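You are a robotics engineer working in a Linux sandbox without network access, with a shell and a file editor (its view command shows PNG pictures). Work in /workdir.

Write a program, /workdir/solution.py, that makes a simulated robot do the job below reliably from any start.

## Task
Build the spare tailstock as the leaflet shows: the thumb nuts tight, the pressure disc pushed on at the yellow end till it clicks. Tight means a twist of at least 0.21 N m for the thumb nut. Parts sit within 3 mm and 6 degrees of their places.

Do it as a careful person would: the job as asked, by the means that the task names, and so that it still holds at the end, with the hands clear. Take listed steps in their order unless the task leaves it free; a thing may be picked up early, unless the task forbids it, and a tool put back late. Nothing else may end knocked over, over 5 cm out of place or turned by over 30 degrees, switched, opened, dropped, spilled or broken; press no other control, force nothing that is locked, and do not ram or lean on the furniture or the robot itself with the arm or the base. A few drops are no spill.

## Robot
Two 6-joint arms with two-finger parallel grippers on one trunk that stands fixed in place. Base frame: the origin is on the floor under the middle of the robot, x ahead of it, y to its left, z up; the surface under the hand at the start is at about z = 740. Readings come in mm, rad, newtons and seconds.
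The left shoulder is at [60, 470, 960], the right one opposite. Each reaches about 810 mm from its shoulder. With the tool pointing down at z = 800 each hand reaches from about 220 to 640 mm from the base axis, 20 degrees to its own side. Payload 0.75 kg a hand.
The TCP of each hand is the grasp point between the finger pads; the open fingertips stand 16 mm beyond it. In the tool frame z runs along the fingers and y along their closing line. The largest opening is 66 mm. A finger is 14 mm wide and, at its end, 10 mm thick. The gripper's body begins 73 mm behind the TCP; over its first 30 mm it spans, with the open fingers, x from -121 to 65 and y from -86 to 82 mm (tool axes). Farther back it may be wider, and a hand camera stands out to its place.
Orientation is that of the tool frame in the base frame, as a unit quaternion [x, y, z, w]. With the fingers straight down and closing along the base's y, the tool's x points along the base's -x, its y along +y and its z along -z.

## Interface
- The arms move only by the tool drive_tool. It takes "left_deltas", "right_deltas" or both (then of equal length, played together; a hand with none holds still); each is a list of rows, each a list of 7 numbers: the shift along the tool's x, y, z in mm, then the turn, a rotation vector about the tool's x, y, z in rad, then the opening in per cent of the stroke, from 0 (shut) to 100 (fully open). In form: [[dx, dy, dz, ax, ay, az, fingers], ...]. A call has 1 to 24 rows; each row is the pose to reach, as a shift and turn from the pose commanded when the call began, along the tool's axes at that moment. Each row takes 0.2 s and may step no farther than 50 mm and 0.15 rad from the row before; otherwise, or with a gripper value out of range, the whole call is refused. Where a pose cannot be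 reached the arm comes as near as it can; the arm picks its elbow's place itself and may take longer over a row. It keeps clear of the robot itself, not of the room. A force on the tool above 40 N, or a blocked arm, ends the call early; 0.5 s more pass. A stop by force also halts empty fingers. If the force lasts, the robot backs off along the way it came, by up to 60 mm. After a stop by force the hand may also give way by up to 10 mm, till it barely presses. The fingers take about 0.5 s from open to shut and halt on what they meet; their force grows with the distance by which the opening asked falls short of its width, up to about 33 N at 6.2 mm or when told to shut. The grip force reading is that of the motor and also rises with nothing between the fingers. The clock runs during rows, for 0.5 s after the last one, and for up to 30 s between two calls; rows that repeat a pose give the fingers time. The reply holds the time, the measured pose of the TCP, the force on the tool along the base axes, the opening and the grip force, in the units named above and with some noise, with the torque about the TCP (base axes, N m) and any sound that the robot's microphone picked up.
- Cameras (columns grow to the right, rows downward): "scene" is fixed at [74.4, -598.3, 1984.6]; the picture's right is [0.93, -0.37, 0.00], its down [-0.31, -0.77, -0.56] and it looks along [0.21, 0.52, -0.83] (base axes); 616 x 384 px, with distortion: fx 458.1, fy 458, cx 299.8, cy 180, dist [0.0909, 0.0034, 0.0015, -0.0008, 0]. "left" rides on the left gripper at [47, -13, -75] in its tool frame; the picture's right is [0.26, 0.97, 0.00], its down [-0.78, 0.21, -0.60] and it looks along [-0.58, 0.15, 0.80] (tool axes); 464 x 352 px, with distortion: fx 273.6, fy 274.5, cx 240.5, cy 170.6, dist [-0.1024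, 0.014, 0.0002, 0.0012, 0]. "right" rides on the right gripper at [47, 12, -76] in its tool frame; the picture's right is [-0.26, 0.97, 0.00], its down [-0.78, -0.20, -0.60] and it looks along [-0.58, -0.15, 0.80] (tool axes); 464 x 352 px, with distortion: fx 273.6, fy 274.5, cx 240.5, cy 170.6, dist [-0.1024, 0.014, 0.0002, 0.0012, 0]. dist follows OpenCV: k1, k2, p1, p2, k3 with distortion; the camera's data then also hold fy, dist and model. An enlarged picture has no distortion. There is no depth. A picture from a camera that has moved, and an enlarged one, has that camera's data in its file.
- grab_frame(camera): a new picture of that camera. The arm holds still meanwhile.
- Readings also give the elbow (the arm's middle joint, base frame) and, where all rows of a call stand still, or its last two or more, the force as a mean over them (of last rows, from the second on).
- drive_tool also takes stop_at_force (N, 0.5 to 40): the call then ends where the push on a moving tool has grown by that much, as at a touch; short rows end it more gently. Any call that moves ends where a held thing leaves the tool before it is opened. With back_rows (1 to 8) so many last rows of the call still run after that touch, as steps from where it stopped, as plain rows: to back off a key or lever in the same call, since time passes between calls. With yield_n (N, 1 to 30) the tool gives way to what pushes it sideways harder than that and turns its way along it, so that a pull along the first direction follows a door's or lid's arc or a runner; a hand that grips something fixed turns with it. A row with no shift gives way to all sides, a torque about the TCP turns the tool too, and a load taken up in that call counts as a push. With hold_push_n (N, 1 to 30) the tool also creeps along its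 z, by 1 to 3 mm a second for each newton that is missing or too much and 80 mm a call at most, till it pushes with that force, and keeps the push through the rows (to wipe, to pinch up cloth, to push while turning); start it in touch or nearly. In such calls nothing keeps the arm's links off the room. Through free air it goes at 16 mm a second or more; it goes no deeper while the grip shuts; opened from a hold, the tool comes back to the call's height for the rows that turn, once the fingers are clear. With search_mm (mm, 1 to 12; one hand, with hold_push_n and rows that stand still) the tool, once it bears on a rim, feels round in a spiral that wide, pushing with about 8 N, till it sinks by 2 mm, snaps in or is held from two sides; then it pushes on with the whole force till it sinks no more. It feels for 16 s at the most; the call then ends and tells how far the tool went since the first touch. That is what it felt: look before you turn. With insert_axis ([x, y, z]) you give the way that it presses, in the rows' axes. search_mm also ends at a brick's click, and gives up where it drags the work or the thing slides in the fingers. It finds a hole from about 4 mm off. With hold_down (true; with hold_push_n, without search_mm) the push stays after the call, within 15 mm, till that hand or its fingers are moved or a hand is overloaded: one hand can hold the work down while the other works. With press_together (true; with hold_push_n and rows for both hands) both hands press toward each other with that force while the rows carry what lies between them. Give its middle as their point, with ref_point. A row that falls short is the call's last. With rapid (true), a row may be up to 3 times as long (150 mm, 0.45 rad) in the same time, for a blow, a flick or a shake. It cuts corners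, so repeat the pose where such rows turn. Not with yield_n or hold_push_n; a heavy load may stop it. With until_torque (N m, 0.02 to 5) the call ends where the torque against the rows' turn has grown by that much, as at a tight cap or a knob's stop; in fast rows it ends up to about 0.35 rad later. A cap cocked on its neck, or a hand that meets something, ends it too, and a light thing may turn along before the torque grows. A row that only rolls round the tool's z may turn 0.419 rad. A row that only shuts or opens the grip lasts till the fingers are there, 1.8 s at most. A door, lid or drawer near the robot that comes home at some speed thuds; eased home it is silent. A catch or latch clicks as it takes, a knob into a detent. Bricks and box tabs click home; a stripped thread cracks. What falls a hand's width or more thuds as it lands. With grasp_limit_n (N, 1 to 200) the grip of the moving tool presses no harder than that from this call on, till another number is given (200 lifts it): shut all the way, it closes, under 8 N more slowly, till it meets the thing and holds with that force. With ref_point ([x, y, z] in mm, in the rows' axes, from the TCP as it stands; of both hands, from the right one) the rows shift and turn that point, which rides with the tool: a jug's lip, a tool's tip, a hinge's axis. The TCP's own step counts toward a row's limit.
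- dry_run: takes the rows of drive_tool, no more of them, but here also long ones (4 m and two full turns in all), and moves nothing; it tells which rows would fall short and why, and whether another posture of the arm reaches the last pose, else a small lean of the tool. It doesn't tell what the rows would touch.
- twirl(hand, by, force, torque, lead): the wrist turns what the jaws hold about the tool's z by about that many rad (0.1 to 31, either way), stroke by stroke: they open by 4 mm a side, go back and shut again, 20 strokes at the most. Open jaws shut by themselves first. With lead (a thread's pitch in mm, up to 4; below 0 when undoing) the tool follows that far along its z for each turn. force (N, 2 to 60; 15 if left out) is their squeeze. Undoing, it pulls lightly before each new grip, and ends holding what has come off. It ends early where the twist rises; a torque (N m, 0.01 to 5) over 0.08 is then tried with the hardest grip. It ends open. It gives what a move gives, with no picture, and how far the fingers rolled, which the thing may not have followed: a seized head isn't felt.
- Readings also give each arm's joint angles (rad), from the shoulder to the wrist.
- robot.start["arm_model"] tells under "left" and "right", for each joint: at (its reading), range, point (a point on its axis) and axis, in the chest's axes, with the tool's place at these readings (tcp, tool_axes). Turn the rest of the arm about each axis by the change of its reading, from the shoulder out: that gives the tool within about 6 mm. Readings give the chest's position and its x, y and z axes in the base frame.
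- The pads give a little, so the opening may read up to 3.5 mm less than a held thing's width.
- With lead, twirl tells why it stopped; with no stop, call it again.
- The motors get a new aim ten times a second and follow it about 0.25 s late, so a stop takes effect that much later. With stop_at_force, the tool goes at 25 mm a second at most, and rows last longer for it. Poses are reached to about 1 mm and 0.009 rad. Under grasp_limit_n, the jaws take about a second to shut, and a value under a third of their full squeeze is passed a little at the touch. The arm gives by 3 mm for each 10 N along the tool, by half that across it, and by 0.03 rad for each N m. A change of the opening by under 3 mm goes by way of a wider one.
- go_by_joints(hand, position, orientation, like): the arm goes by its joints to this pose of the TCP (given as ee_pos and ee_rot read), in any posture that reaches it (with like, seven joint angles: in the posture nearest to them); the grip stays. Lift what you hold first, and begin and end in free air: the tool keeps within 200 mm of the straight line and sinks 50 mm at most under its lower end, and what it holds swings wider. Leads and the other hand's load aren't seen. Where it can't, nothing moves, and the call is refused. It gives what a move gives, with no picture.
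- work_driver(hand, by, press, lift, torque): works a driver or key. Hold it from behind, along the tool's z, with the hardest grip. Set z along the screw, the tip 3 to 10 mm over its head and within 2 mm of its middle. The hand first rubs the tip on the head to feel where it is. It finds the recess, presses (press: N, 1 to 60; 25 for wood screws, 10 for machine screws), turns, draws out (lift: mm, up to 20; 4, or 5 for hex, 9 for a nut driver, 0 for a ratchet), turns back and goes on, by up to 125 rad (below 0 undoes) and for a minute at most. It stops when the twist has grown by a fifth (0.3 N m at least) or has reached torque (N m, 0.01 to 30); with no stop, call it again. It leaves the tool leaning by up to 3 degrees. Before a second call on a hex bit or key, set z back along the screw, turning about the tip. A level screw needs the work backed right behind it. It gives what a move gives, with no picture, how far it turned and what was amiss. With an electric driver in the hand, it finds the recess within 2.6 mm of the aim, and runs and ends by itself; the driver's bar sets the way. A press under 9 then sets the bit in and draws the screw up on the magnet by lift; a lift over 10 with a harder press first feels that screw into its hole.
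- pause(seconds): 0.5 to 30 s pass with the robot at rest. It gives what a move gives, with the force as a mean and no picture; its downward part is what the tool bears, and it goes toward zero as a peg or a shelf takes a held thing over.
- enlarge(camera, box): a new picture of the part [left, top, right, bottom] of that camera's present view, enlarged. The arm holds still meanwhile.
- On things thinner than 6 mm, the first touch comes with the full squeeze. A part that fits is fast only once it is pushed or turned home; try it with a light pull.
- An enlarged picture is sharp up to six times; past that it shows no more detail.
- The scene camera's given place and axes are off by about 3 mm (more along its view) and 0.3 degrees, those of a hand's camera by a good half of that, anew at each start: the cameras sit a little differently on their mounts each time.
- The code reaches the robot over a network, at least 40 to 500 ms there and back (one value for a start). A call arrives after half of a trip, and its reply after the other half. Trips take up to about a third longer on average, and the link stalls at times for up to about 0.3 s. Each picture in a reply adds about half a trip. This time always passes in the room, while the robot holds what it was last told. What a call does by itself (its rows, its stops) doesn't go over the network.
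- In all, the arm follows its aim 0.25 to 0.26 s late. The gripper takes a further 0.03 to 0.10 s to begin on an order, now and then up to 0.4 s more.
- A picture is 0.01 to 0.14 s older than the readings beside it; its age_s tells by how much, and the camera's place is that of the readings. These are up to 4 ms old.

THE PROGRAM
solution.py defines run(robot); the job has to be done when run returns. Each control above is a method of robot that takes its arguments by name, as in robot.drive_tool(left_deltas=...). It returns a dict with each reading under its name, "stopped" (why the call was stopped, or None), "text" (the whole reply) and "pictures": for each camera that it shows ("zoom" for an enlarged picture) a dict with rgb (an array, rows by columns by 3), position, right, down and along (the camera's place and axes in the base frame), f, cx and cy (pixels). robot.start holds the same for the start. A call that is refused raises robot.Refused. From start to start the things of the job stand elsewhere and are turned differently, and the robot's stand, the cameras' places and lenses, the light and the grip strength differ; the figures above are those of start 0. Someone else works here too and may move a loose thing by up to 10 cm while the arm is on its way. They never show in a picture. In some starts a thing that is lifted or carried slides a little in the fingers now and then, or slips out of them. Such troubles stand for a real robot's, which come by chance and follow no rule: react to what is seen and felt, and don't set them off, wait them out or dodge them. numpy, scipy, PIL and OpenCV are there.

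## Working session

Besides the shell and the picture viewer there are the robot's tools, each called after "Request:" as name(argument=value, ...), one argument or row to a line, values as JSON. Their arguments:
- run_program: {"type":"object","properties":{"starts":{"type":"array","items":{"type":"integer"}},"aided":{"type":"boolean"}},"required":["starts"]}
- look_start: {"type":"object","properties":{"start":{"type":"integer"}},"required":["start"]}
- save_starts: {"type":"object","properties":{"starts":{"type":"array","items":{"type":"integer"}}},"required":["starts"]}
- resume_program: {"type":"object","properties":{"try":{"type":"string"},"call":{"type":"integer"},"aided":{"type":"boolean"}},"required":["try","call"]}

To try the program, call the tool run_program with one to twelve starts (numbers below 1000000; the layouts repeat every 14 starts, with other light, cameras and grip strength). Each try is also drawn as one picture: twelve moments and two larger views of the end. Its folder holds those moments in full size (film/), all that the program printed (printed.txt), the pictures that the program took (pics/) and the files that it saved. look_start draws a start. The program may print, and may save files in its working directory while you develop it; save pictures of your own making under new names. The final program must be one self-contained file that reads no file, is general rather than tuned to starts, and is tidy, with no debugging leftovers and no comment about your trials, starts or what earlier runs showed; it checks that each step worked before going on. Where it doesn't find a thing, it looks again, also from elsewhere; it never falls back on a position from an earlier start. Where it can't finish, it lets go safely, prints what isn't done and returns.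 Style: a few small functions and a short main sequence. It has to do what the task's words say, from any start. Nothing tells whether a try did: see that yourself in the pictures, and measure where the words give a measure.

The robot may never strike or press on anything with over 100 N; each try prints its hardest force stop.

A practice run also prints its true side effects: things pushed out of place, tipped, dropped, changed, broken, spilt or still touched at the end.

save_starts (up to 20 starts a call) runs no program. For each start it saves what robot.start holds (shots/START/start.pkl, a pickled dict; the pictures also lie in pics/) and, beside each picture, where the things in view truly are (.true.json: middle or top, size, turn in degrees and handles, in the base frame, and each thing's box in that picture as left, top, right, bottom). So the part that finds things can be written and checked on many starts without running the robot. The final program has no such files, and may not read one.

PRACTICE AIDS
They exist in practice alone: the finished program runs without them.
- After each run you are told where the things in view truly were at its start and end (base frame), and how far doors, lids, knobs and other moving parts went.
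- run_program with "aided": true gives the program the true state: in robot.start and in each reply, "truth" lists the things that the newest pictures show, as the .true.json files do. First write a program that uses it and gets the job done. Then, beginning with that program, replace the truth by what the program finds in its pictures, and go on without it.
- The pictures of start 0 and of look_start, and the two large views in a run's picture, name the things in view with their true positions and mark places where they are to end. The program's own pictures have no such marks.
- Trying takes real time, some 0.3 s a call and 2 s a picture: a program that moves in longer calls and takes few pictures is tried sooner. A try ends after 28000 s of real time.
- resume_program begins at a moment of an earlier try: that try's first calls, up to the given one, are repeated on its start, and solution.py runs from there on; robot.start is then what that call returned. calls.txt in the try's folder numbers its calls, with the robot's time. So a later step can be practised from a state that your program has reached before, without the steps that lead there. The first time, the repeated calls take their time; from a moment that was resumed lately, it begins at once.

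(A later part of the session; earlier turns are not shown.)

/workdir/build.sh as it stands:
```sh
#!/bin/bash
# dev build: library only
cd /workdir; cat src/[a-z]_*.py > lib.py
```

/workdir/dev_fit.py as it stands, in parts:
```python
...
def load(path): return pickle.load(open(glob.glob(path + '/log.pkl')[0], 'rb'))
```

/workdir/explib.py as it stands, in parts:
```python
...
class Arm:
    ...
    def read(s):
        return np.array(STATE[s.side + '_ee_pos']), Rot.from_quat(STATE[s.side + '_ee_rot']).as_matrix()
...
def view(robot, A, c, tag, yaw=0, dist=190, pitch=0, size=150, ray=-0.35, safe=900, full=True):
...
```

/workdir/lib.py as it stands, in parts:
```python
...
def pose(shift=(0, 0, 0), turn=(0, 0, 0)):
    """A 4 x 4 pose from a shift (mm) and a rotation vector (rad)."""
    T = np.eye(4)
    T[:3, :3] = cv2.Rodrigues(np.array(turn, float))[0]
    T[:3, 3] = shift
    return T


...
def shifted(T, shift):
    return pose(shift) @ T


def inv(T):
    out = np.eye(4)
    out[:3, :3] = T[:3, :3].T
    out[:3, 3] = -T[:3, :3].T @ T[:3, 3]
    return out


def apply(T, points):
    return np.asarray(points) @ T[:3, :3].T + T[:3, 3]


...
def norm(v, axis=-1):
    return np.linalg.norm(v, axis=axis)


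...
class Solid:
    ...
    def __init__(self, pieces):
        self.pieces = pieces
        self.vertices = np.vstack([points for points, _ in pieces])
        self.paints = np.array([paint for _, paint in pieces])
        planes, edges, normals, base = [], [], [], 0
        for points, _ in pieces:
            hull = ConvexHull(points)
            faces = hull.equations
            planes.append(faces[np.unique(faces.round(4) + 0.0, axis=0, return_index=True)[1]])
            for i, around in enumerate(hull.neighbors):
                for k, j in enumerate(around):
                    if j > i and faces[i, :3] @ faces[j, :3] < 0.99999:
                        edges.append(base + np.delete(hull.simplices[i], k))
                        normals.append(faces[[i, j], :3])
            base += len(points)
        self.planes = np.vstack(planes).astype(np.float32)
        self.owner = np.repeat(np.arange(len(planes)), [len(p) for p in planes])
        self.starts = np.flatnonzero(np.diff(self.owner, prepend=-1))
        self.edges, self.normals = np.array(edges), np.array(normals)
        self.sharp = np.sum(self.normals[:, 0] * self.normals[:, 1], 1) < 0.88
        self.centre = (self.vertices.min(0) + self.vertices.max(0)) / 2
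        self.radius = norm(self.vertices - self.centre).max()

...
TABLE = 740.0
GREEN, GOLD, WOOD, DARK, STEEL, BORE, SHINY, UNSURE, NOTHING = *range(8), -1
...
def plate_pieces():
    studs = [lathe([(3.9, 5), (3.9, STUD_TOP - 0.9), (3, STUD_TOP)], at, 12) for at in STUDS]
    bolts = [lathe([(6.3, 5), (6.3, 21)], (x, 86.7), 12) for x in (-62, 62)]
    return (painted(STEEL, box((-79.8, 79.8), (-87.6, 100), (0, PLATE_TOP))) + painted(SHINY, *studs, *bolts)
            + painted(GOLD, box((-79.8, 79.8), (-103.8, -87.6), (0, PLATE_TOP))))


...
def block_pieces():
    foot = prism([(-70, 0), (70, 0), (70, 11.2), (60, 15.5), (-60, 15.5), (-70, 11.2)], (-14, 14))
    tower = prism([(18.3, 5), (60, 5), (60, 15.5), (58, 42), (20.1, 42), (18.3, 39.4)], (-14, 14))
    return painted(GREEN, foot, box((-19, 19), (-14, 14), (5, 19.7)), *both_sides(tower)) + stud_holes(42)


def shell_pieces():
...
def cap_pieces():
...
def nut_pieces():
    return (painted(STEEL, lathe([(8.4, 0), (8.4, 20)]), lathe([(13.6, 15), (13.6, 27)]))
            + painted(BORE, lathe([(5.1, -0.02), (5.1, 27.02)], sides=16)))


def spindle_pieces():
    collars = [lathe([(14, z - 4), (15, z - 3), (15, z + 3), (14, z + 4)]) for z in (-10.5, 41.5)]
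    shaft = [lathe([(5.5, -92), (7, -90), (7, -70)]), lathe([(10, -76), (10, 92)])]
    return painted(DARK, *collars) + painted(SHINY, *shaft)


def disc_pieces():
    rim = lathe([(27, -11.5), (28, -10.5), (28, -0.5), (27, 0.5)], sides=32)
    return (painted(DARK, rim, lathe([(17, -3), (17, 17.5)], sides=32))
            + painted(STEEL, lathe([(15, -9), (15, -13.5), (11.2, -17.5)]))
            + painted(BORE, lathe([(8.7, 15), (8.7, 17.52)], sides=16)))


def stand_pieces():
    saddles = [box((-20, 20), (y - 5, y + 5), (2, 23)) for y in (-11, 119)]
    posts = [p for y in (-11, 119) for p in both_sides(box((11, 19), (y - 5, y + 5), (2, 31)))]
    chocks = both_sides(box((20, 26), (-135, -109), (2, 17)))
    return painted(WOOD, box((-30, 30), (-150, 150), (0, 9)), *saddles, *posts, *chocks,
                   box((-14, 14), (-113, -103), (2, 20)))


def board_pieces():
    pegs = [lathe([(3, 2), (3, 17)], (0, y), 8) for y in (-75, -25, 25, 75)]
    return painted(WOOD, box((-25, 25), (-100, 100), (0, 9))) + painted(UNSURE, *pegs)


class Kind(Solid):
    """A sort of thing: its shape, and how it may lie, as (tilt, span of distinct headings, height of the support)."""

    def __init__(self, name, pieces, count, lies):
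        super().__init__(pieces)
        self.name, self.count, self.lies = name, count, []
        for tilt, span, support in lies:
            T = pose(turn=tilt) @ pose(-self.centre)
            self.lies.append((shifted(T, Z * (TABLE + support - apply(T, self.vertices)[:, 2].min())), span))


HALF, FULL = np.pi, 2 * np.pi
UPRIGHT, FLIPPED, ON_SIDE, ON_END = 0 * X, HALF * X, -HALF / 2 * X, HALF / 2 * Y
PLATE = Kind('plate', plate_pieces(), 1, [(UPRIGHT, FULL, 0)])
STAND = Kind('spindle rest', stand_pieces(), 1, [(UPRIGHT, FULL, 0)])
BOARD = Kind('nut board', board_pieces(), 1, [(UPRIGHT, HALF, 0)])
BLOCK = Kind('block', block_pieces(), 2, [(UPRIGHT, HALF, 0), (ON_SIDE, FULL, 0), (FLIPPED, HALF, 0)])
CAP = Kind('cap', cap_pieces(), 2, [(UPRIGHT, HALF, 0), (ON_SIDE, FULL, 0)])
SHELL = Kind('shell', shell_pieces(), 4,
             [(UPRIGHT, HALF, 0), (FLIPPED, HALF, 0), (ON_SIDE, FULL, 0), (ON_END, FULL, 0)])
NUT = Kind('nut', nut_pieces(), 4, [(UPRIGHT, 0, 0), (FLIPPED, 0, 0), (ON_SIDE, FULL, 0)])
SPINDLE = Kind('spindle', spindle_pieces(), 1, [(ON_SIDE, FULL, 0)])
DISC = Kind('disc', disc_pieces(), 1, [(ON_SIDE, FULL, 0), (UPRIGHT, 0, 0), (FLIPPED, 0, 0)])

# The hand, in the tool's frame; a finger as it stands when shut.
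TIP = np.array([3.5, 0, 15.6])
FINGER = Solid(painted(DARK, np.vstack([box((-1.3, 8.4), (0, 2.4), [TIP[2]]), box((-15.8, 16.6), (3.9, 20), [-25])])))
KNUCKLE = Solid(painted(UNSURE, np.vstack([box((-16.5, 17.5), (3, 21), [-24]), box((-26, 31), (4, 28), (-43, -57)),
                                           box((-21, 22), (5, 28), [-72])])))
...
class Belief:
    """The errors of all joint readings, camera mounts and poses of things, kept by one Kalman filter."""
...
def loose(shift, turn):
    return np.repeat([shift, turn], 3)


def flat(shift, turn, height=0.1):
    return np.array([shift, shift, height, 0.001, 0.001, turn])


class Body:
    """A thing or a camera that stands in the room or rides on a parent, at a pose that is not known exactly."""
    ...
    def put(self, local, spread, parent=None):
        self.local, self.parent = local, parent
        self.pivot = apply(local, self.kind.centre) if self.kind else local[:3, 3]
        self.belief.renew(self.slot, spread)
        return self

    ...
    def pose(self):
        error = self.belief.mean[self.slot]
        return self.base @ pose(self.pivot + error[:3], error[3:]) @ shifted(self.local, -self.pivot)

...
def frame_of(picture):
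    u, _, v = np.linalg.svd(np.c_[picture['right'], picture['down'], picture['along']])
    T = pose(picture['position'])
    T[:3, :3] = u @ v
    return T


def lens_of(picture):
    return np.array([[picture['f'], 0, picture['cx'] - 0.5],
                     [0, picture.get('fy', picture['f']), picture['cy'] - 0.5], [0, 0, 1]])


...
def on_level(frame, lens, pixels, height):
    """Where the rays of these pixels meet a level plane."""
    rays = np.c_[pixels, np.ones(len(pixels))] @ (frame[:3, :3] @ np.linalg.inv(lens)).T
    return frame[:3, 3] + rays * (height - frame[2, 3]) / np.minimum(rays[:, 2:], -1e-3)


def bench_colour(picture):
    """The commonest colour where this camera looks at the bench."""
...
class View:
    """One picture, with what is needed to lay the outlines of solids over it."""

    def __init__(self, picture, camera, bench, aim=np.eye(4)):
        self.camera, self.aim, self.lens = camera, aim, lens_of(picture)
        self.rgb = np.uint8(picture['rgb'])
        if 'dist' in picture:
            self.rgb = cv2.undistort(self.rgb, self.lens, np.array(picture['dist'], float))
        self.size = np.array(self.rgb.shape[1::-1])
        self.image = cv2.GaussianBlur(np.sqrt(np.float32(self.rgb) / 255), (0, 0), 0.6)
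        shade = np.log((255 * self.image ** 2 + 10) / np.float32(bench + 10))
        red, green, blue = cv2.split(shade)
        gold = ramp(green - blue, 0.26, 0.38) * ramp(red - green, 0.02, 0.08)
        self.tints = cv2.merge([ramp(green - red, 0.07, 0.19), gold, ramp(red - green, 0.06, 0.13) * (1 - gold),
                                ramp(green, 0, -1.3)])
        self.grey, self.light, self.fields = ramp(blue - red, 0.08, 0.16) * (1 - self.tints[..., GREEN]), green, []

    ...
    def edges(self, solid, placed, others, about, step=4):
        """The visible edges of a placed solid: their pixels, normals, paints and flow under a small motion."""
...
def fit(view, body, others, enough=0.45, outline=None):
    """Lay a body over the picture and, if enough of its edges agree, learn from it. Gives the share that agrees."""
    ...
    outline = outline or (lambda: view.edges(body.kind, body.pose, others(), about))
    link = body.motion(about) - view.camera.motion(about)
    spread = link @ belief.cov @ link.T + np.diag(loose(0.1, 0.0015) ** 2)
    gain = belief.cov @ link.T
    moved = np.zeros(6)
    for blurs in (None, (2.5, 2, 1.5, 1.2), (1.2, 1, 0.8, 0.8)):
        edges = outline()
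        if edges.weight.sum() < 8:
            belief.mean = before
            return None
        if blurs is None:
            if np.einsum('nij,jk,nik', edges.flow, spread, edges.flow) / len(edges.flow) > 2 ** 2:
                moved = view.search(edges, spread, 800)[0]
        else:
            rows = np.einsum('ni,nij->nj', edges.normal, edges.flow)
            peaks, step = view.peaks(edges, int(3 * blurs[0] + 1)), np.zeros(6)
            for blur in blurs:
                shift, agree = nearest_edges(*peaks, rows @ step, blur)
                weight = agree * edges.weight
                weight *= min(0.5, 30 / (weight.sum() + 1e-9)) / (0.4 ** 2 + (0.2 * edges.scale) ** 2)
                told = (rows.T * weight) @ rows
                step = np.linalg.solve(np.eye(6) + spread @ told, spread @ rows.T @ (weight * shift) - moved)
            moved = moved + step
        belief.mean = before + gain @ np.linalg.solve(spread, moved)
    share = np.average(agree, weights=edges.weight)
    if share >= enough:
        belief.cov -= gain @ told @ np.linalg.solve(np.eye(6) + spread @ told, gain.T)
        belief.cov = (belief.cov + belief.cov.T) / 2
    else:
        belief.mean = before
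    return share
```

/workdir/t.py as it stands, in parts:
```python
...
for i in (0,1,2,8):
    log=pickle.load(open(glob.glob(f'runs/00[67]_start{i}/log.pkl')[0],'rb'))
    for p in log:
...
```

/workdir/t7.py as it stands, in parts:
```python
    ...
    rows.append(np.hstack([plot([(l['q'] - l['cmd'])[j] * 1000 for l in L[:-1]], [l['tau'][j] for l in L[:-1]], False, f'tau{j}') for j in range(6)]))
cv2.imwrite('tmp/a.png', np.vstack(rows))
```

```bash
cd /workdir; python3 - <<'E'
import re
s=open('src/b_parts.py').read()
old=s[s.index('class Kind(Solid):'):s.index('# The hand, in the tool')]
new='''class Kind(Solid):
    """A sort of thing: its shape, its colours, and how it may lie, as (tilt, span of distinct headings)."""

    def __init__(self, name, pieces, count, colours, lies):
        super().__init__(pieces)
        self.name, self.count, self.colours, self.lies = name, count, colours, []
        for tilt, span in lies:
            T = pose(turn=tilt) @ pose(-self.centre)
            self.lies.append((shifted(T, Z * (TABLE - self.bottom(T))), span))

    def bottom(self, T):
        return apply(T, self.vertices)[:, 2].min()


HALF, FULL = np.pi, 2 * np.pi
UPRIGHT, FLIPPED, ON_SIDE, ON_END = 0 * X, HALF * X, -HALF / 2 * X, HALF / 2 * Y
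PLATE = Kind('plate', plate_pieces(), 1, [STEEL, GOLD], [(UPRIGHT, FULL)])
STAND = Kind('spindle rest', stand_pieces(), 1, [WOOD], [(UPRIGHT, FULL)])
BOARD = Kind('nut board', board_pieces(), 1, [WOOD], [(UPRIGHT, HALF)])
BLOCK = Kind('block', block_pieces(), 2, [GREEN], [(UPRIGHT, HALF), (ON_SIDE, FULL), (FLIPPED, HALF)])
CAP = Kind('cap', cap_pieces(), 2, [GREEN], [(UPRIGHT, HALF), (ON_SIDE, FULL)])
SHELL = Kind('shell', shell_pieces(), 4, [GOLD], [(UPRIGHT, HALF), (FLIPPED, HALF), (ON_SIDE, FULL), (ON_END, FULL)])
SPINDLE = Kind('spindle', spindle_pieces(), 1, [STEEL, DARK], [(ON_SIDE, FULL)])
DISC = Kind('disc', disc_pieces(), 1, [STEEL, DARK], [(ON_SIDE, FULL), (UPRIGHT, 0), (FLIPPED, 0)])
NUT = Kind('nut', nut_pieces(), 4, [STEEL], [(UPRIGHT, 0), (FLIPPED, 0), (ON_SIDE, FULL)])
KINDS = [PLATE, STAND, BOARD, BLOCK, CAP, SHELL, SPINDLE, DISC, NUT]

'''
open('src/b_parts.py','w').write(s.replace(old,new))
E
cat > src/f_find.py <<'E'


# ------------------------------------------------------------------ finding things

def from_above(pictures, camera, low, high):
    """The pictures of one camera, joined into a view straight down with one pixel to a millimetre of bench."""
    frame = frame_of(pictures[0])
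    x, y, z = frame[:3, 3]
    joined = dict(position=[x, y, z], right=-Y, down=-X, along=-Z, f=z - TABLE, cx=high[1] - y, cy=high[0] - x)
    aim, size = inv(frame) @ frame_of(joined), (int(high[1] - low[1]), int(high[0] - low[0]))
    total, weight = np.zeros((size[1], size[0], 3), np.float32) + 0.001 * camera.colour, 0.001
    for picture in pictures:
        warp = lens_of(joined) @ aim[:3, :3].T @ np.linalg.inv(lens_of(picture))
        inner = np.pad(np.ones(np.subtract(picture['rgb'].shape[:2], 4), np.uint8), 2)
        share = cv2.warpPerspective(cv2.distanceTransform(inner, cv2.DIST_L1, 3), warp, size)[..., None] ** 2
        rgb = np.float32(picture['rgb']) * camera.colour[1] / np.median(picture['rgb'][..., 1])
        total, weight = total + share * cv2.warpPerspective(rgb, warp, size, flags=cv2.INTER_CUBIC), weight + share
    return View(dict(joined, rgb=(total / weight).clip(0, 255)), camera, aim)


def shadow(view, solid, placed, margin=5):
    """The silhouette of a placed solid, and the pixel of its corner."""
    pixels = view.pixels(apply(placed, solid.vertices))
    corner = np.int32(pixels.min(0)) - margin
    mask = np.zeros((np.int32(pixels.max(0)) + margin + 1 - corner)[::-1], np.float32)
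    for piece in np.split(np.int32((pixels - corner) * 8), solid.splits):
        cv2.fillConvexPoly(mask, cv2.convexHull(piece), 1, shift=3)
    return mask, corner


def patch(image, corner, shape):
    shift = np.float32([[1, 0, -corner[0]], [0, 1, -corner[1]]])
    return cv2.warpAffine(image, shift, (int(shape[1]), int(shape[0])), flags=cv2.INTER_NEAREST)


def covered(view, solids):
    out = np.zeros(view.size[::-1], np.float32)
    for solid, placed in solids:
        mask, corner = shadow(view, solid, placed)
        out = np.maximum(out, patch(mask, -corner, out.shape))
    return cv2.dilate(out, np.ones((3, 3), np.uint8))


def settled(bench, kind, placed):
    """The same pose, raised to stand on the board or the rest if it is over one."""
    middle, lift = apply(placed, kind.centre), 0
    for stand in bench.known(STAND, BOARD):
        if kind not in (PLATE, STAND, BOARD) and (abs(apply(inv(stand.pose), middle)[:2]) < stand.kind.vertices.max(0)[:2]).all():
            lift = 18 if kind is SPINDLE else 9
    return shifted(placed, Z * (TABLE + lift - kind.bottom(placed)))


def guesses(bench, view, kind, evidence):
    """Poses at which the kind's silhouette suits the evidence, with their scores."""
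    smooth = cv2.GaussianBlur(evidence, (0, 0), kind.radius / 3)
    found, reach = [], int(0.4 * kind.radius + 4)
    for _ in range(2 * kind.count + 2):
        _, strength, _, seed = cv2.minMaxLoc(smooth)
        if strength < 0.08:
            break
        cv2.circle(smooth, seed, int(kind.radius), 0, -1)
        for lie, span in kind.lies:
            spot, tries = on_level(view.frame, view.lens, [seed], apply(lie, kind.centre)[2])[0], []
            for heading in np.arange(0, span + 1e-3, HALF / (6 + int(kind.radius / 6))):
                placed = settled(bench, kind, pose([*spot[:2], 0], Z * heading) @ lie)
                mask, corner = shadow(view, kind, placed)
                around = patch(evidence, corner - reach, np.add(mask.shape, 2 * reach))
                _, score, _, at = cv2.minMaxLoc(cv2.matchTemplate(around, mask, cv2.TM_CCOEFF) / (mask.var() * mask.size))
                tries.append((score, settled(bench, kind, shifted(placed, [reach - at[1], reach - at[0], 0]))))
            tries.sort(key=lambda t: -t[0])
            for score, placed in tries[:1]:
                found.append((score, placed))
                if span == FULL:
                    found.append((score, pose(placed[:3, 3] * 0 + apply(placed, kind.centre), HALF * Z) @ shifted(placed, -apply(placed, kind.centre))))
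    return found


def find(bench, view, kind):
    """Look for the missing things of a kind in a view from above."""
    tints = {STEEL: view.grey, **{paint: view.tints[..., paint] for paint in (GREEN, GOLD, WOOD, DARK)}}
    evidence = np.max([tints[paint] for paint in kind.colours], 0)
    missing = [thing for thing in bench.things if thing.kind is kind and thing.local is None]
    if not missing:
        return
    evidence = evidence * (1 - covered(view, bench.solids(skip=[STAND, BOARD] if WOOD not in kind.colours else [])))
    others, ranked = bench.solids(), []
    for score, placed in guesses(bench, view, kind, evidence):
        if score > 0.25:
            probe = missing[0].put(placed, flat(2, 0.1, 0.5))
            share, fitted = fit(view, probe, lambda: others, enough=2)
            ranked.append((share + score / 2, share, score, fitted))
    missing[0].local = None
    for _, share, score, placed in sorted(ranked, key=lambda r: -r[0]):
        near = [norm((thing.centre - apply(placed, kind.centre))[:2]) for thing in bench.known(kind)]
        taken = missing and share > 0.5 and min(near, default=99) > 25
        if bench.verbose and min(near, default=99) > 25 or bench.verbose > 1: print('  ', kind.name, bool(taken), round(share, 2), round(score, 2), apply(placed, kind.centre).round(), placed[2, :3].round())
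        if taken:
            thing = missing.pop().put(placed, flat(2, 0.05, 0.5))
            fit(view, thing, lambda: bench.solids(but=thing), enough=0)
E
python3 - <<'E'
s=open('/workdir/src/a_geom.py').read()
s=s.replace("        self.paints = np","        self.splits = np.cumsum([len(points) for points, _ in pieces])[:-1]\n        self.paints = np")
open('/workdir/src/a_geom.py','w').write(s)
s=open('/workdir/src/c_sight.py').read()
s=s.replace("def __init__(self, picture, camera, bench, aim=np.eye(4)):","def __init__(self, picture, camera, aim=np.eye(4)):")
s=s.replace("np.float32(bench + 10)","np.float32(camera.colour + 10)")
s=s.replace("""            belief.mean = before
            return None""","""            belief.mean = before
            return 0, None""")
s=s.replace("""    share = np.average(agree, weights=edges.weight)
""","""    share, fitted = np.average(agree, weights=edges.weight), body.pose
""").replace("""        belief.mean = before
    return share""","""        belief.mean = before
    return share, fitted""")
open('/workdir/src/c_sight.py','w').write(s)
E
cat > devlib.py <<'E'
from lib import *
import pickle,glob,time,json
np.set_printoptions(precision=2,suppress=True,linewidth=170)
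def draw(view,solids,scale=1,colour=(255,0,0),img=None):
    im=cv2.resize(view.rgb,None,fx=scale,fy=scale,interpolation=cv2.INTER_CUBIC) if img is None else img
    for i,(s,T) in enumerate(solids):
        try: e=view.edges(s,T,solids[:i]+solids[i+1:],T[:3,3],step=3)
        except Exception as ex: continue
        for p in e.pixel:
            u,v=((p+.5)*scale).astype(int)
            im[v:v+1+(scale>1.9),u:u+1+(scale>1.9)]=colour
    return im
def tile(ims,cols,name='tmp/a.png'):
    h=max(i.shape[0] for i in ims); w=max(i.shape[1] for i in ims)
    out=np.zeros((h*((len(ims)+cols-1)//cols),w*cols,3),np.uint8)
    for k,i in enumerate(ims): out[k//cols*h:k//cols*h+i.shape[0],k%cols*w:k%cols*w+i.shape[1]]=i
    cv2.imwrite(name,out[...,::-1])
E
cat > t_find.py <<'E'
from devlib import *
import sys
class B:
    verbose=int(sys.argv[2])
    def __init__(s):
        s.belief=Belief(); s.things=[Body(s.belief,k) for k in KINDS for _ in range(k.count)]
    def known(s,*kinds): return [t for t in s.things if t.local is not None and (t.kind in kinds or not kinds)]
    def solids(s,but=None,skip=()): return [(t.kind,t.pose) for t in s.known() if t is not but and t.kind not in skip]
ims=[]
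for i in eval(sys.argv[1]):
    log=pickle.load(open(glob.glob(f'runs/00[67]_start{i}/log.pkl')[0],'rb'))
    b=B(); cam=Body(b.belief).put(frame_of(log[0]),loose(3,.005)); cam.colour=bench_colour(log[2])
    t=time.time()
    v=from_above(log[1:],cam,(190,-560),(720,660))
    for k in KINDS: find(b,v,k)
    print(i,'missing',[t.kind.name for t in b.things if t.local is None],round(time.time()-t,1),b.belief.mean[cam.slot]*[1,1,1,1e3,1e3,1e3])
    ims.append(draw(v,b.solids()))
tile(ims,1)
E
./build.sh; python3 t_find.py "[0,1]" 1
```

```text
   plate True 0.85 0.95 [442. 145. 781.] [-0. -0.  1.]
   plate False 0.4 0.63 [467. 169. 781.] [0. 0. 1.]
   plate False 0.29 0.56 [434. 185. 781.] [0. 0. 1.]
   plate False 0.24 0.56 [433. 183. 781.] [-0. -0.  1.]
   plate False 0.16 0.63 [465. 168. 781.] [0. 0. 1.]
   plate False 0.24 0.4 [440.  66. 781.] [-0. -0.  1.]
   plate False 0.23 0.4 [440.  66. 781.] [0. 0. 1.]
   spindle rest True 0.51 0.53 [582. 194. 755.] [-0.  0.  1.]
   spindle rest False 0.32 0.45 [585. 249. 755.] [-0. -0.  1.]
   spindle rest False 0.3 0.45 [586. 250. 755.] [0. 0. 1.]
   spindle rest False 0.27 0.47 [353. -71. 756.] [-0. -0.  1.]
   spindle rest False 0.26 0.47 [353. -71. 756.] [0. 0. 1.]
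   spindle rest False 0.23 0.34 [574.  74. 755.] [0. 0. 1.]
   spindle rest False 0.22 0.34 [574.  74. 755.] [-0. -0.  1.]
   nut board True 0.76 0.82 [ 349. -122.  748.] [-0. -0.  1.]
   block True 0.83 0.81 [504. 372. 761.] [-0. -0.  1.]
   block True 0.8 0.8 [308. 206. 761.] [ 0. -0.  1.]
   block False 0.42 0.72 [608. -76. 761.] [ 0.  0. -1.]
   block False 0.42 0.64 [ 489. -255.  761.] [-0. -0. -1.]
   block False 0.37 0.73 [618. -67. 761.] [ 0. -0.  1.]
   block False 0.35 0.54 [304. 232. 761.] [-0.  0. -1.]
   block False 0.31 0.61 [306. 232. 761.] [-0. -0.  1.]
   block False 0.26 0.61 [ 483. -254.  761.] [0. 0. 1.]
   block False 0.22 0.55 [608. -86. 754.] [-0. -1.  0.]
   block False 0.22 0.55 [608. -86. 754.] [ 0. -1.  0.]
   block False 0.17 0.55 [ 483. -256.  754.] [ 0. -1.  0.]
   block False 0.17 0.55 [ 480. -260.  754.] [-0. -1.  0.]
   block False 0.17 0.48 [501. 402. 754.] [-0. -1.  0.]
   block False 0.16 0.48 [300. 236. 754.] [ 0. -1.  0.]
   block False 0.15 0.48 [502. 403. 754.] [ 0. -1. -0.]
   block False 0.1 0.48 [301. 234. 754.] [-0. -1.  0.]
   cap True 0.73 0.84 [ 488. -252.  759.] [-0.  0.  1.]
   cap True 0.58 0.84 [609. -75. 759.] [0. 0. 1.]
   cap False 0.33 0.59 [ 513. -251.  759.] [-0.  0.  1.]
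   cap False 0.24 0.52 [ 516. -255.  754.] [ 0. -1. -0.]
   cap False 0.19 0.52 [ 514. -252.  754.] [ 0. -1. -0.]
   cap False 0.28 0.27 [685. 347. 754.] [-0. -1. -0.]
   cap False 0.24 0.29 [244. 283. 754.] [ 0. -1. -0.]
   cap False 0.21 0.27 [683. 352. 754.] [-0. -1.  0.]
   cap False 0.22 0.25 [689. 348. 759.] [-0. -0.  1.]
   cap False 0.17 0.29 [238. 283. 754.] [ 0. -1.  0.]
   cap False 0.09 0.28 [244. 302. 759.] [0. 0. 1.]
   shell True 0.83 0.87 [347. 348. 750.] [-0.  0.  1.]
   shell True 0.77 0.84 [ 484. -111.  750.] [-0.  0. -1.]
   shell True 0.81 0.63 [385. 585. 750.] [-0. -0. -1.]
   shell True 0.56 0.83 [ 461. -188.  750.] [ 0. -0. -1.]
   shell False 0.39 0.56 [380. 556. 763.] [-1.  0.  0.]
   shell False 0.34 0.56 [380. 557. 763.] [-1. -0. -0.]
   shell False 0.28 0.57 [379. 557. 758.] [ 0. -1.  0.]
   spindle False 0.2 0.27 [230. -75. 755.] [-0. -1.  0.]
   spindle False 0.17 0.27 [231. -77. 755.] [-0. -1.  0.]
   spindle False 0.13 0.3 [ 232. -378.  755.] [ 0. -1. -0.]
   spindle False 0.1 0.3 [ 232. -377.  755.] [-0. -1.  0.]
   spindle False 0.09 0.29 [ 200. -321.  755.] [ 0. -1. -0.]
   spindle False 0.09 0.29 [ 198. -323.  755.] [-0. -1. -0.]
   spindle False 0.1 0.27 [ 199. -113.  755.] [ 0. -1. -0.]
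   spindle False 0.09 0.27 [ 201. -111.  755.] [ 0. -1. -0.]
   disc True 0.74 0.58 [576.  77. 777.] [ 0. -1.  0.]
   disc False 0.42 0.55 [233. 271. 768.] [-0. -1.  0.]
   disc False 0.41 0.57 [231. 266. 768.] [ 0. -1. -0.]
   disc False 0.37 0.57 [230. 267. 768.] [ 0. -1.  0.]
   disc False 0.37 0.55 [231. 269. 768.] [-0. -1. -0.]
   disc False 0.37 0.46 [234. 247. 768.] [-0. -1. -0.]
   disc False 0.32 0.5 [237. 269. 758.] [0. 0. 1.]
   disc False 0.32 0.49 [234. 262. 757.] [ 0.  0. -1.]
   disc False 0.32 0.46 [234. 245. 768.] [ 0. -1. -0.]
   disc False 0.25 0.46 [230. 279. 758.] [-0. -0.  1.]
   disc False 0.27 0.43 [231. 256. 758.] [ 0.  0. -1.]
   disc False 0.26 0.4 [235. 280. 758.] [ 0.  0. -1.]
   disc False 0.23 0.39 [228. 250. 757.] [-0.  0.  1.]
   nut True 0.85 0.77 [ 313. -323.  753.] [-0.  0.  1.]
   nut True 0.84 0.64 [496. -52. 753.] [ 0. -0.  1.]
   nut True 0.8 0.68 [ 332. -146.  762.] [0. 0. 1.]
   nut True 0.71 0.51 [259. -13. 754.] [ 0. -1. -0.]
   nut False 0.71 0.26 [ 659. -566.  754.] [ 0.  0. -1.]
   nut False 0.62 0.39 [596. 326. 763.] [ 0. -1.  0.]
   nut False 0.68 0.26 [ 653. -566.  753.] [0. 0. 1.]
   nut False 0.64 0.28 [ 656. -564.  754.] [ 0. -1.  0.]
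   nut False 0.57 0.4 [240. 329. 753.] [ 0. -0. -1.]
   nut False 0.55 0.33 [595. 295. 762.] [ 0.  0. -1.]
   nut False 0.51 0.41 [226. 266. 754.] [-0. -1.  0.]
   nut False 0.52 0.35 [593. 329. 762.] [-0.  0. -1.]
   nut False 0.51 0.38 [593. 283. 762.] [-0. -1.  0.]
   nut False 0.49 0.41 [225. 267. 754.] [ 0. -1.  0.]
   nut False 0.49 0.41 [227. 266. 754.] [ 0. -1.  0.]
   nut False 0.51 0.36 [226. 260. 753.] [0. 0. 1.]
   nut False 0.49 0.39 [601. 325. 763.] [-0. -1.  0.]
   nut False 0.49 0.4 [238. 329. 754.] [ 0. -1.  0.]
   nut False 0.48 0.41 [225. 267. 754.] [-0. -1. -0.]
   nut False 0.48 0.38 [590. 286. 763.] [ 0. -1. -0.]
   nut False 0.46 0.4 [239. 327. 754.] [-0. -1. -0.]
   nut False 0.44 0.39 [218. 271. 754.] [ 0.  0. -1.]
   nut False 0.45 0.32 [591. 290. 762.] [ 0. -0.  1.]
   nut False 0.43 0.36 [238. 323. 753.] [ 0. -0.  1.]
   nut False 0.41 0.38 [218. 271. 754.] [ 0.  0. -1.]
   nut False 0.42 0.36 [226. 273. 754.] [-0. -0.  1.]
   nut False 0.42 0.33 [601. 320. 762.] [0. 0. 1.]
   nut False 0.39 0.28 [ 658. -566.  754.] [-0. -1.  0.]
0 missing ['spindle'] 34.0 [-1.35 -2.82 10.7   0.21 -0.38 -0.49]
   plate True 0.81 0.91 [440.  88. 781.] [ 0. -0.  1.]
   plate False 0.4 0.6 [471.  80. 781.] [-0. -0.  1.]
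   plate False 0.17 0.6 [471.  78. 781.] [-0. -0.  1.]
   plate False 0.17 0.27 [400. 158. 781.] [0. 0. 1.]
   plate False 0.15 0.27 [399. 156. 781.] [-0.  0.  1.]
   spindle rest True 0.58 0.54 [575. 151. 755.] [-0. -0.  1.]
   spindle rest False 0.44 0.49 [578. 187. 755.] [-0. -0.  1.]
   spindle rest False 0.43 0.49 [578. 186. 755.] [0. 0. 1.]
   spindle rest False 0.22 0.46 [ 355. -115.  755.] [0. 0. 1.]
   spindle rest False 0.21 0.46 [ 355. -115.  755.] [-0. -0.  1.]
   spindle rest False 0.19 0.43 [ 345. -212.  755.] [-0. -0.  1.]
   spindle rest False 0.18 0.43 [ 345. -212.  755.] [ 0. -0.  1.]
   nut board True 0.73 0.74 [ 351. -161.  748.] [ 0. -0.  1.]
   nut board False 0.49 0.54 [ 350. -191.  748.] [-0.  0.  1.]
   nut board False 0.42 0.45 [352. -79. 748.] [-0. -0.  1.]
   block True 0.85 0.84 [557. 484. 761.] [-0.  0.  1.]
   block True 0.82 0.89 [400. 329. 761.] [-0. -0.  1.]
   block False 0.3 0.53 [570. -98. 761.] [-0.  0. -1.]
   block False 0.28 0.53 [ 580. -135.  761.] [ 0. -0.  1.]
   block False 0.25 0.5 [ 604. -392.  761.] [0. 0. 1.]
   block False 0.21 0.57 [ 595. -383.  754.] [ 0. -1.  0.]
   block False 0.2 0.57 [ 594. -383.  754.] [ 0. -1.  0.]
   block False 0.18 0.53 [ 590. -369.  761.] [-0.  0. -1.]
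   block False 0.18 0.53 [ 574. -120.  754.] [-0. -1. -0.]
   block False 0.18 0.49 [ 567. -385.  754.] [ 0. -1.  0.]
   block False 0.16 0.53 [ 576. -121.  754.] [ 0. -1.  0.]
   block False 0.19 0.4 [ 564. -362.  761.] [0. 0. 1.]
   block False 0.13 0.49 [ 570. -384.  754.] [ 0. -1.  0.]
   block False 0.16 0.43 [ 564. -348.  761.] [-0.  0. -1.]
   cap True 0.77 0.87 [ 593. -388.  759.] [-0.  0.  1.]
   cap True 0.68 0.86 [ 578. -121.  759.] [0. 0. 1.]
   cap False 0.25 0.57 [577. -82. 759.] [ 0. -0.  1.]
   cap False 0.24 0.56 [581. -89. 754.] [ 0. -1.  0.]
   cap False 0.2 0.5 [ 573. -153.  754.] [-0. -1.  0.]
   cap False 0.18 0.5 [ 633. -397.  754.] [ 0. -1.  0.]
   cap False 0.17 0.5 [ 573. -150.  754.] [ 0. -1.  0.]
   cap False 0.13 0.56 [581. -88. 754.] [-0. -1.  0.]
   cap False 0.15 0.5 [ 635. -397.  754.] [ 0. -1. -0.]
   cap False 0.13 0.41 [ 630. -377.  758.] [-0. -0.  1.]
   shell True 0.82 0.87 [308.  84. 750.] [-0. -0.  1.]
   shell True 0.8 0.89 [308. 213. 750.] [-0.  0.  1.]
   shell True 0.68 0.88 [ 508. -193.  750.] [ 0. -0. -1.]
   shell True 0.67 0.85 [ 438. -273.  750.] [ 0.  0. -1.]
   shell False 0.3 0.65 [ 434. -244.  763.] [-1. -0. -0.]
   shell False 0.3 0.65 [ 435. -246.  763.] [-1. -0. -0.]
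   shell False 0.28 0.58 [ 492. -169.  763.] [-1.  0. -0.]
   shell False 0.28 0.58 [ 492. -167.  763.] [-1.  0. -0.]
   shell False 0.28 0.55 [ 491. -168.  763.] [-1.  0. -0.]
   shell False 0.24 0.55 [ 490. -166.  763.] [-1.  0. -0.]
   shell False 0.16 0.54 [ 506. -168.  759.] [ 0. -1.  0.]
   spindle False 0.35 0.43 [581.  19. 773.] [-0. -1.  0.]
   spindle False 0.26 0.43 [574.  14. 773.] [-0. -1.  0.]
   spindle False 0.23 0.34 [197. 451. 755.] [ 0. -1.  0.]
   spindle False 0.24 0.29 [ 232. -481.  755.] [-0. -1.  0.]
   spindle False 0.22 0.29 [ 233. -483.  755.] [ 0. -1. -0.]
   spindle False 0.15 0.34 [202. 451. 755.] [ 0. -1. -0.]
   spindle False 0.15 0.25 [ 216. -481.  755.] [ 0. -1.  0.]
   spindle False 0.14 0.25 [ 217. -479.  755.] [ 0. -1. -0.]
   disc True 0.62 0.72 [570.  32. 777.] [-0. -1. -0.]
   disc False 0.35 0.66 [580.   3. 766.] [ 0. -0.  1.]
   disc False 0.32 0.62 [578.   7. 766.] [ 0. -0. -1.]
   disc False 0.43 0.27 [201. 401. 768.] [-0. -1. -0.]
   disc False 0.36 0.28 [201. 441. 768.] [ 0. -1. -0.]
   disc False 0.29 0.27 [201. 400. 768.] [-0. -1. -0.]
   disc False 0.28 0.28 [201. 443. 768.] [-0. -1. -0.]
   nut True 0.82 0.48 [283. -77. 753.] [-0. -0.  1.]
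   nut True 0.57 0.49 [ 339. -418.  754.] [-0. -1. -0.]
   nut True 0.59 0.43 [193. 404. 754.] [-0. -1. -0.]
   nut True 0.52 0.5 [ 352. -205.  763.] [ 0. -1.  0.]
   nut False 0.5 0.53 [ 433. -133.  754.] [ 0. -1.  0.]
   nut False 0.5 0.44 [ 434. -137.  753.] [-0.  0. -1.]
   nut False 0.51 0.36 [190. 455. 753.] [ 0. -0.  1.]
   nut False 0.46 0.43 [ 432. -127.  753.] [0. 0. 1.]
   nut False 0.4 0.53 [ 433. -134.  754.] [-0. -1.  0.]
   nut False 0.48 0.37 [190. 454. 754.] [ 0. -0. -1.]
   nut False 0.41 0.4 [193. 454. 754.] [-0. -1. -0.]
   nut False 0.32 0.42 [196. 377. 754.] [ 0. -1. -0.]
   nut False 0.29 0.41 [194. 435. 754.] [-0. -1. -0.]
   nut False 0.3 0.4 [195. 377. 753.] [ 0. -0. -1.]
   nut False 0.29 0.38 [193. 444. 754.] [-0. -0. -1.]
   nut False 0.26 0.4 [197. 454. 754.] [-0. -1. -0.]
   nut False 0.28 0.36 [196. 375. 754.] [0. 0. 1.]
   nut False 0.23 0.41 [198. 436. 754.] [-0. -1.  0.]
   nut False 0.21 0.38 [198. 434. 754.] [-0.  0.  1.]
1 missing ['spindle'] 36.7 [ 0.45 -2.91  7.58  7.23 -1.36 -1.9 ]
```

View /workdir/tmp/a.png

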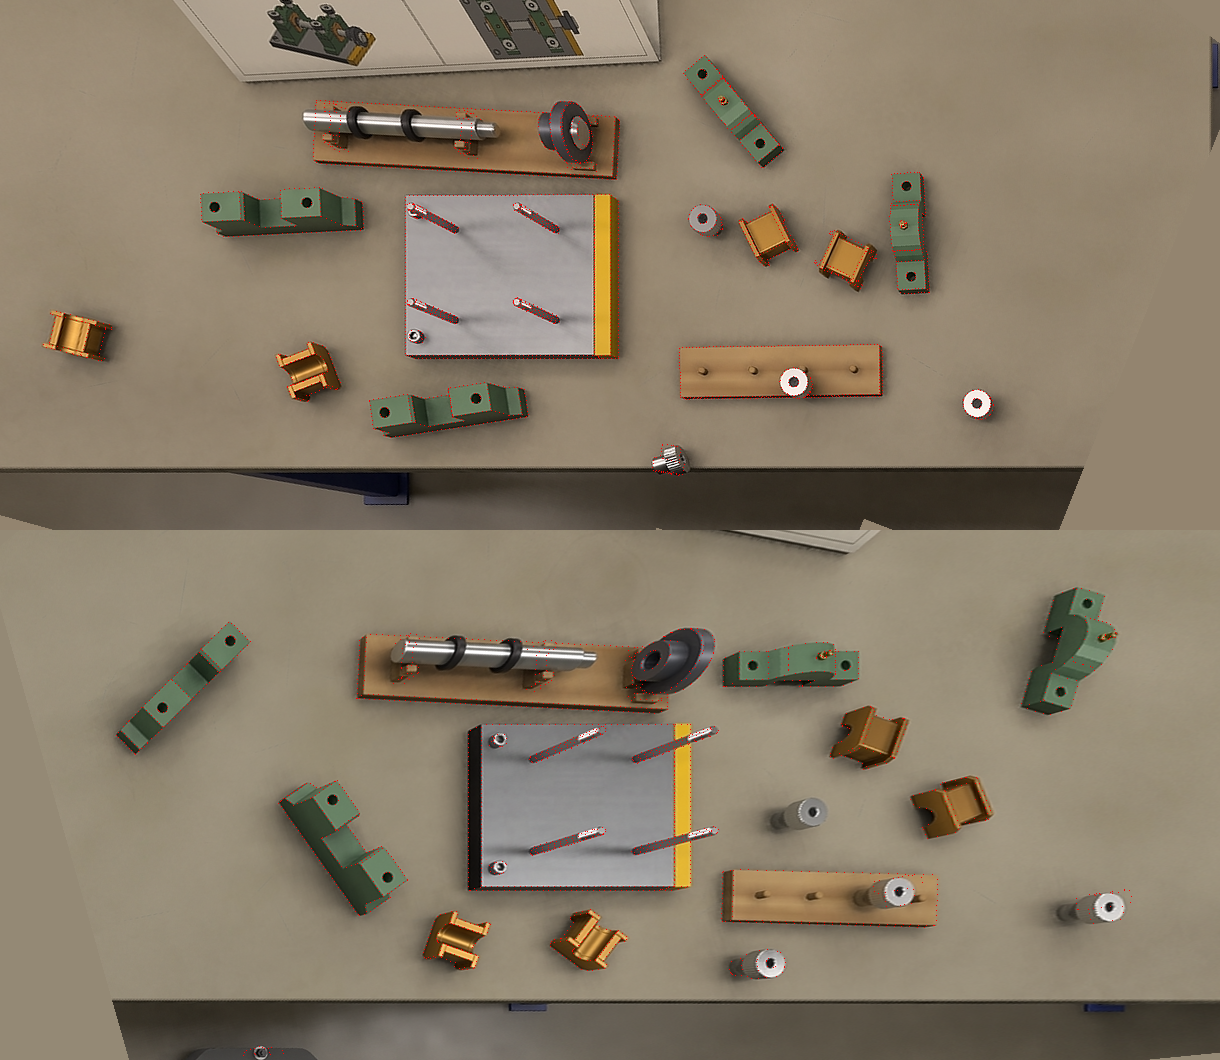

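```bash
cd /workdir; cat > t.py <<'E'
from devlib import *
ims=[]
for i in (1,6,10):
    log=pickle.load(open(glob.glob(f'runs/00[67]_start{i}/log.pkl')[0],'rb'))
    cam=Body(Belief()).put(frame_of(log[0]),loose(3,.005)); cam.colour=bench_colour(log[2])
    v=from_above(log[1:],cam,(190,-450),(680,330))
    ims.append(v.rgb); ims.append(np.uint8(255*np.dstack([v.tints[...,DARK],v.tints[...,WOOD]*.5,v.grey])))
tile(ims,2)
E
python3 t.py
```

```text
(no output)
```

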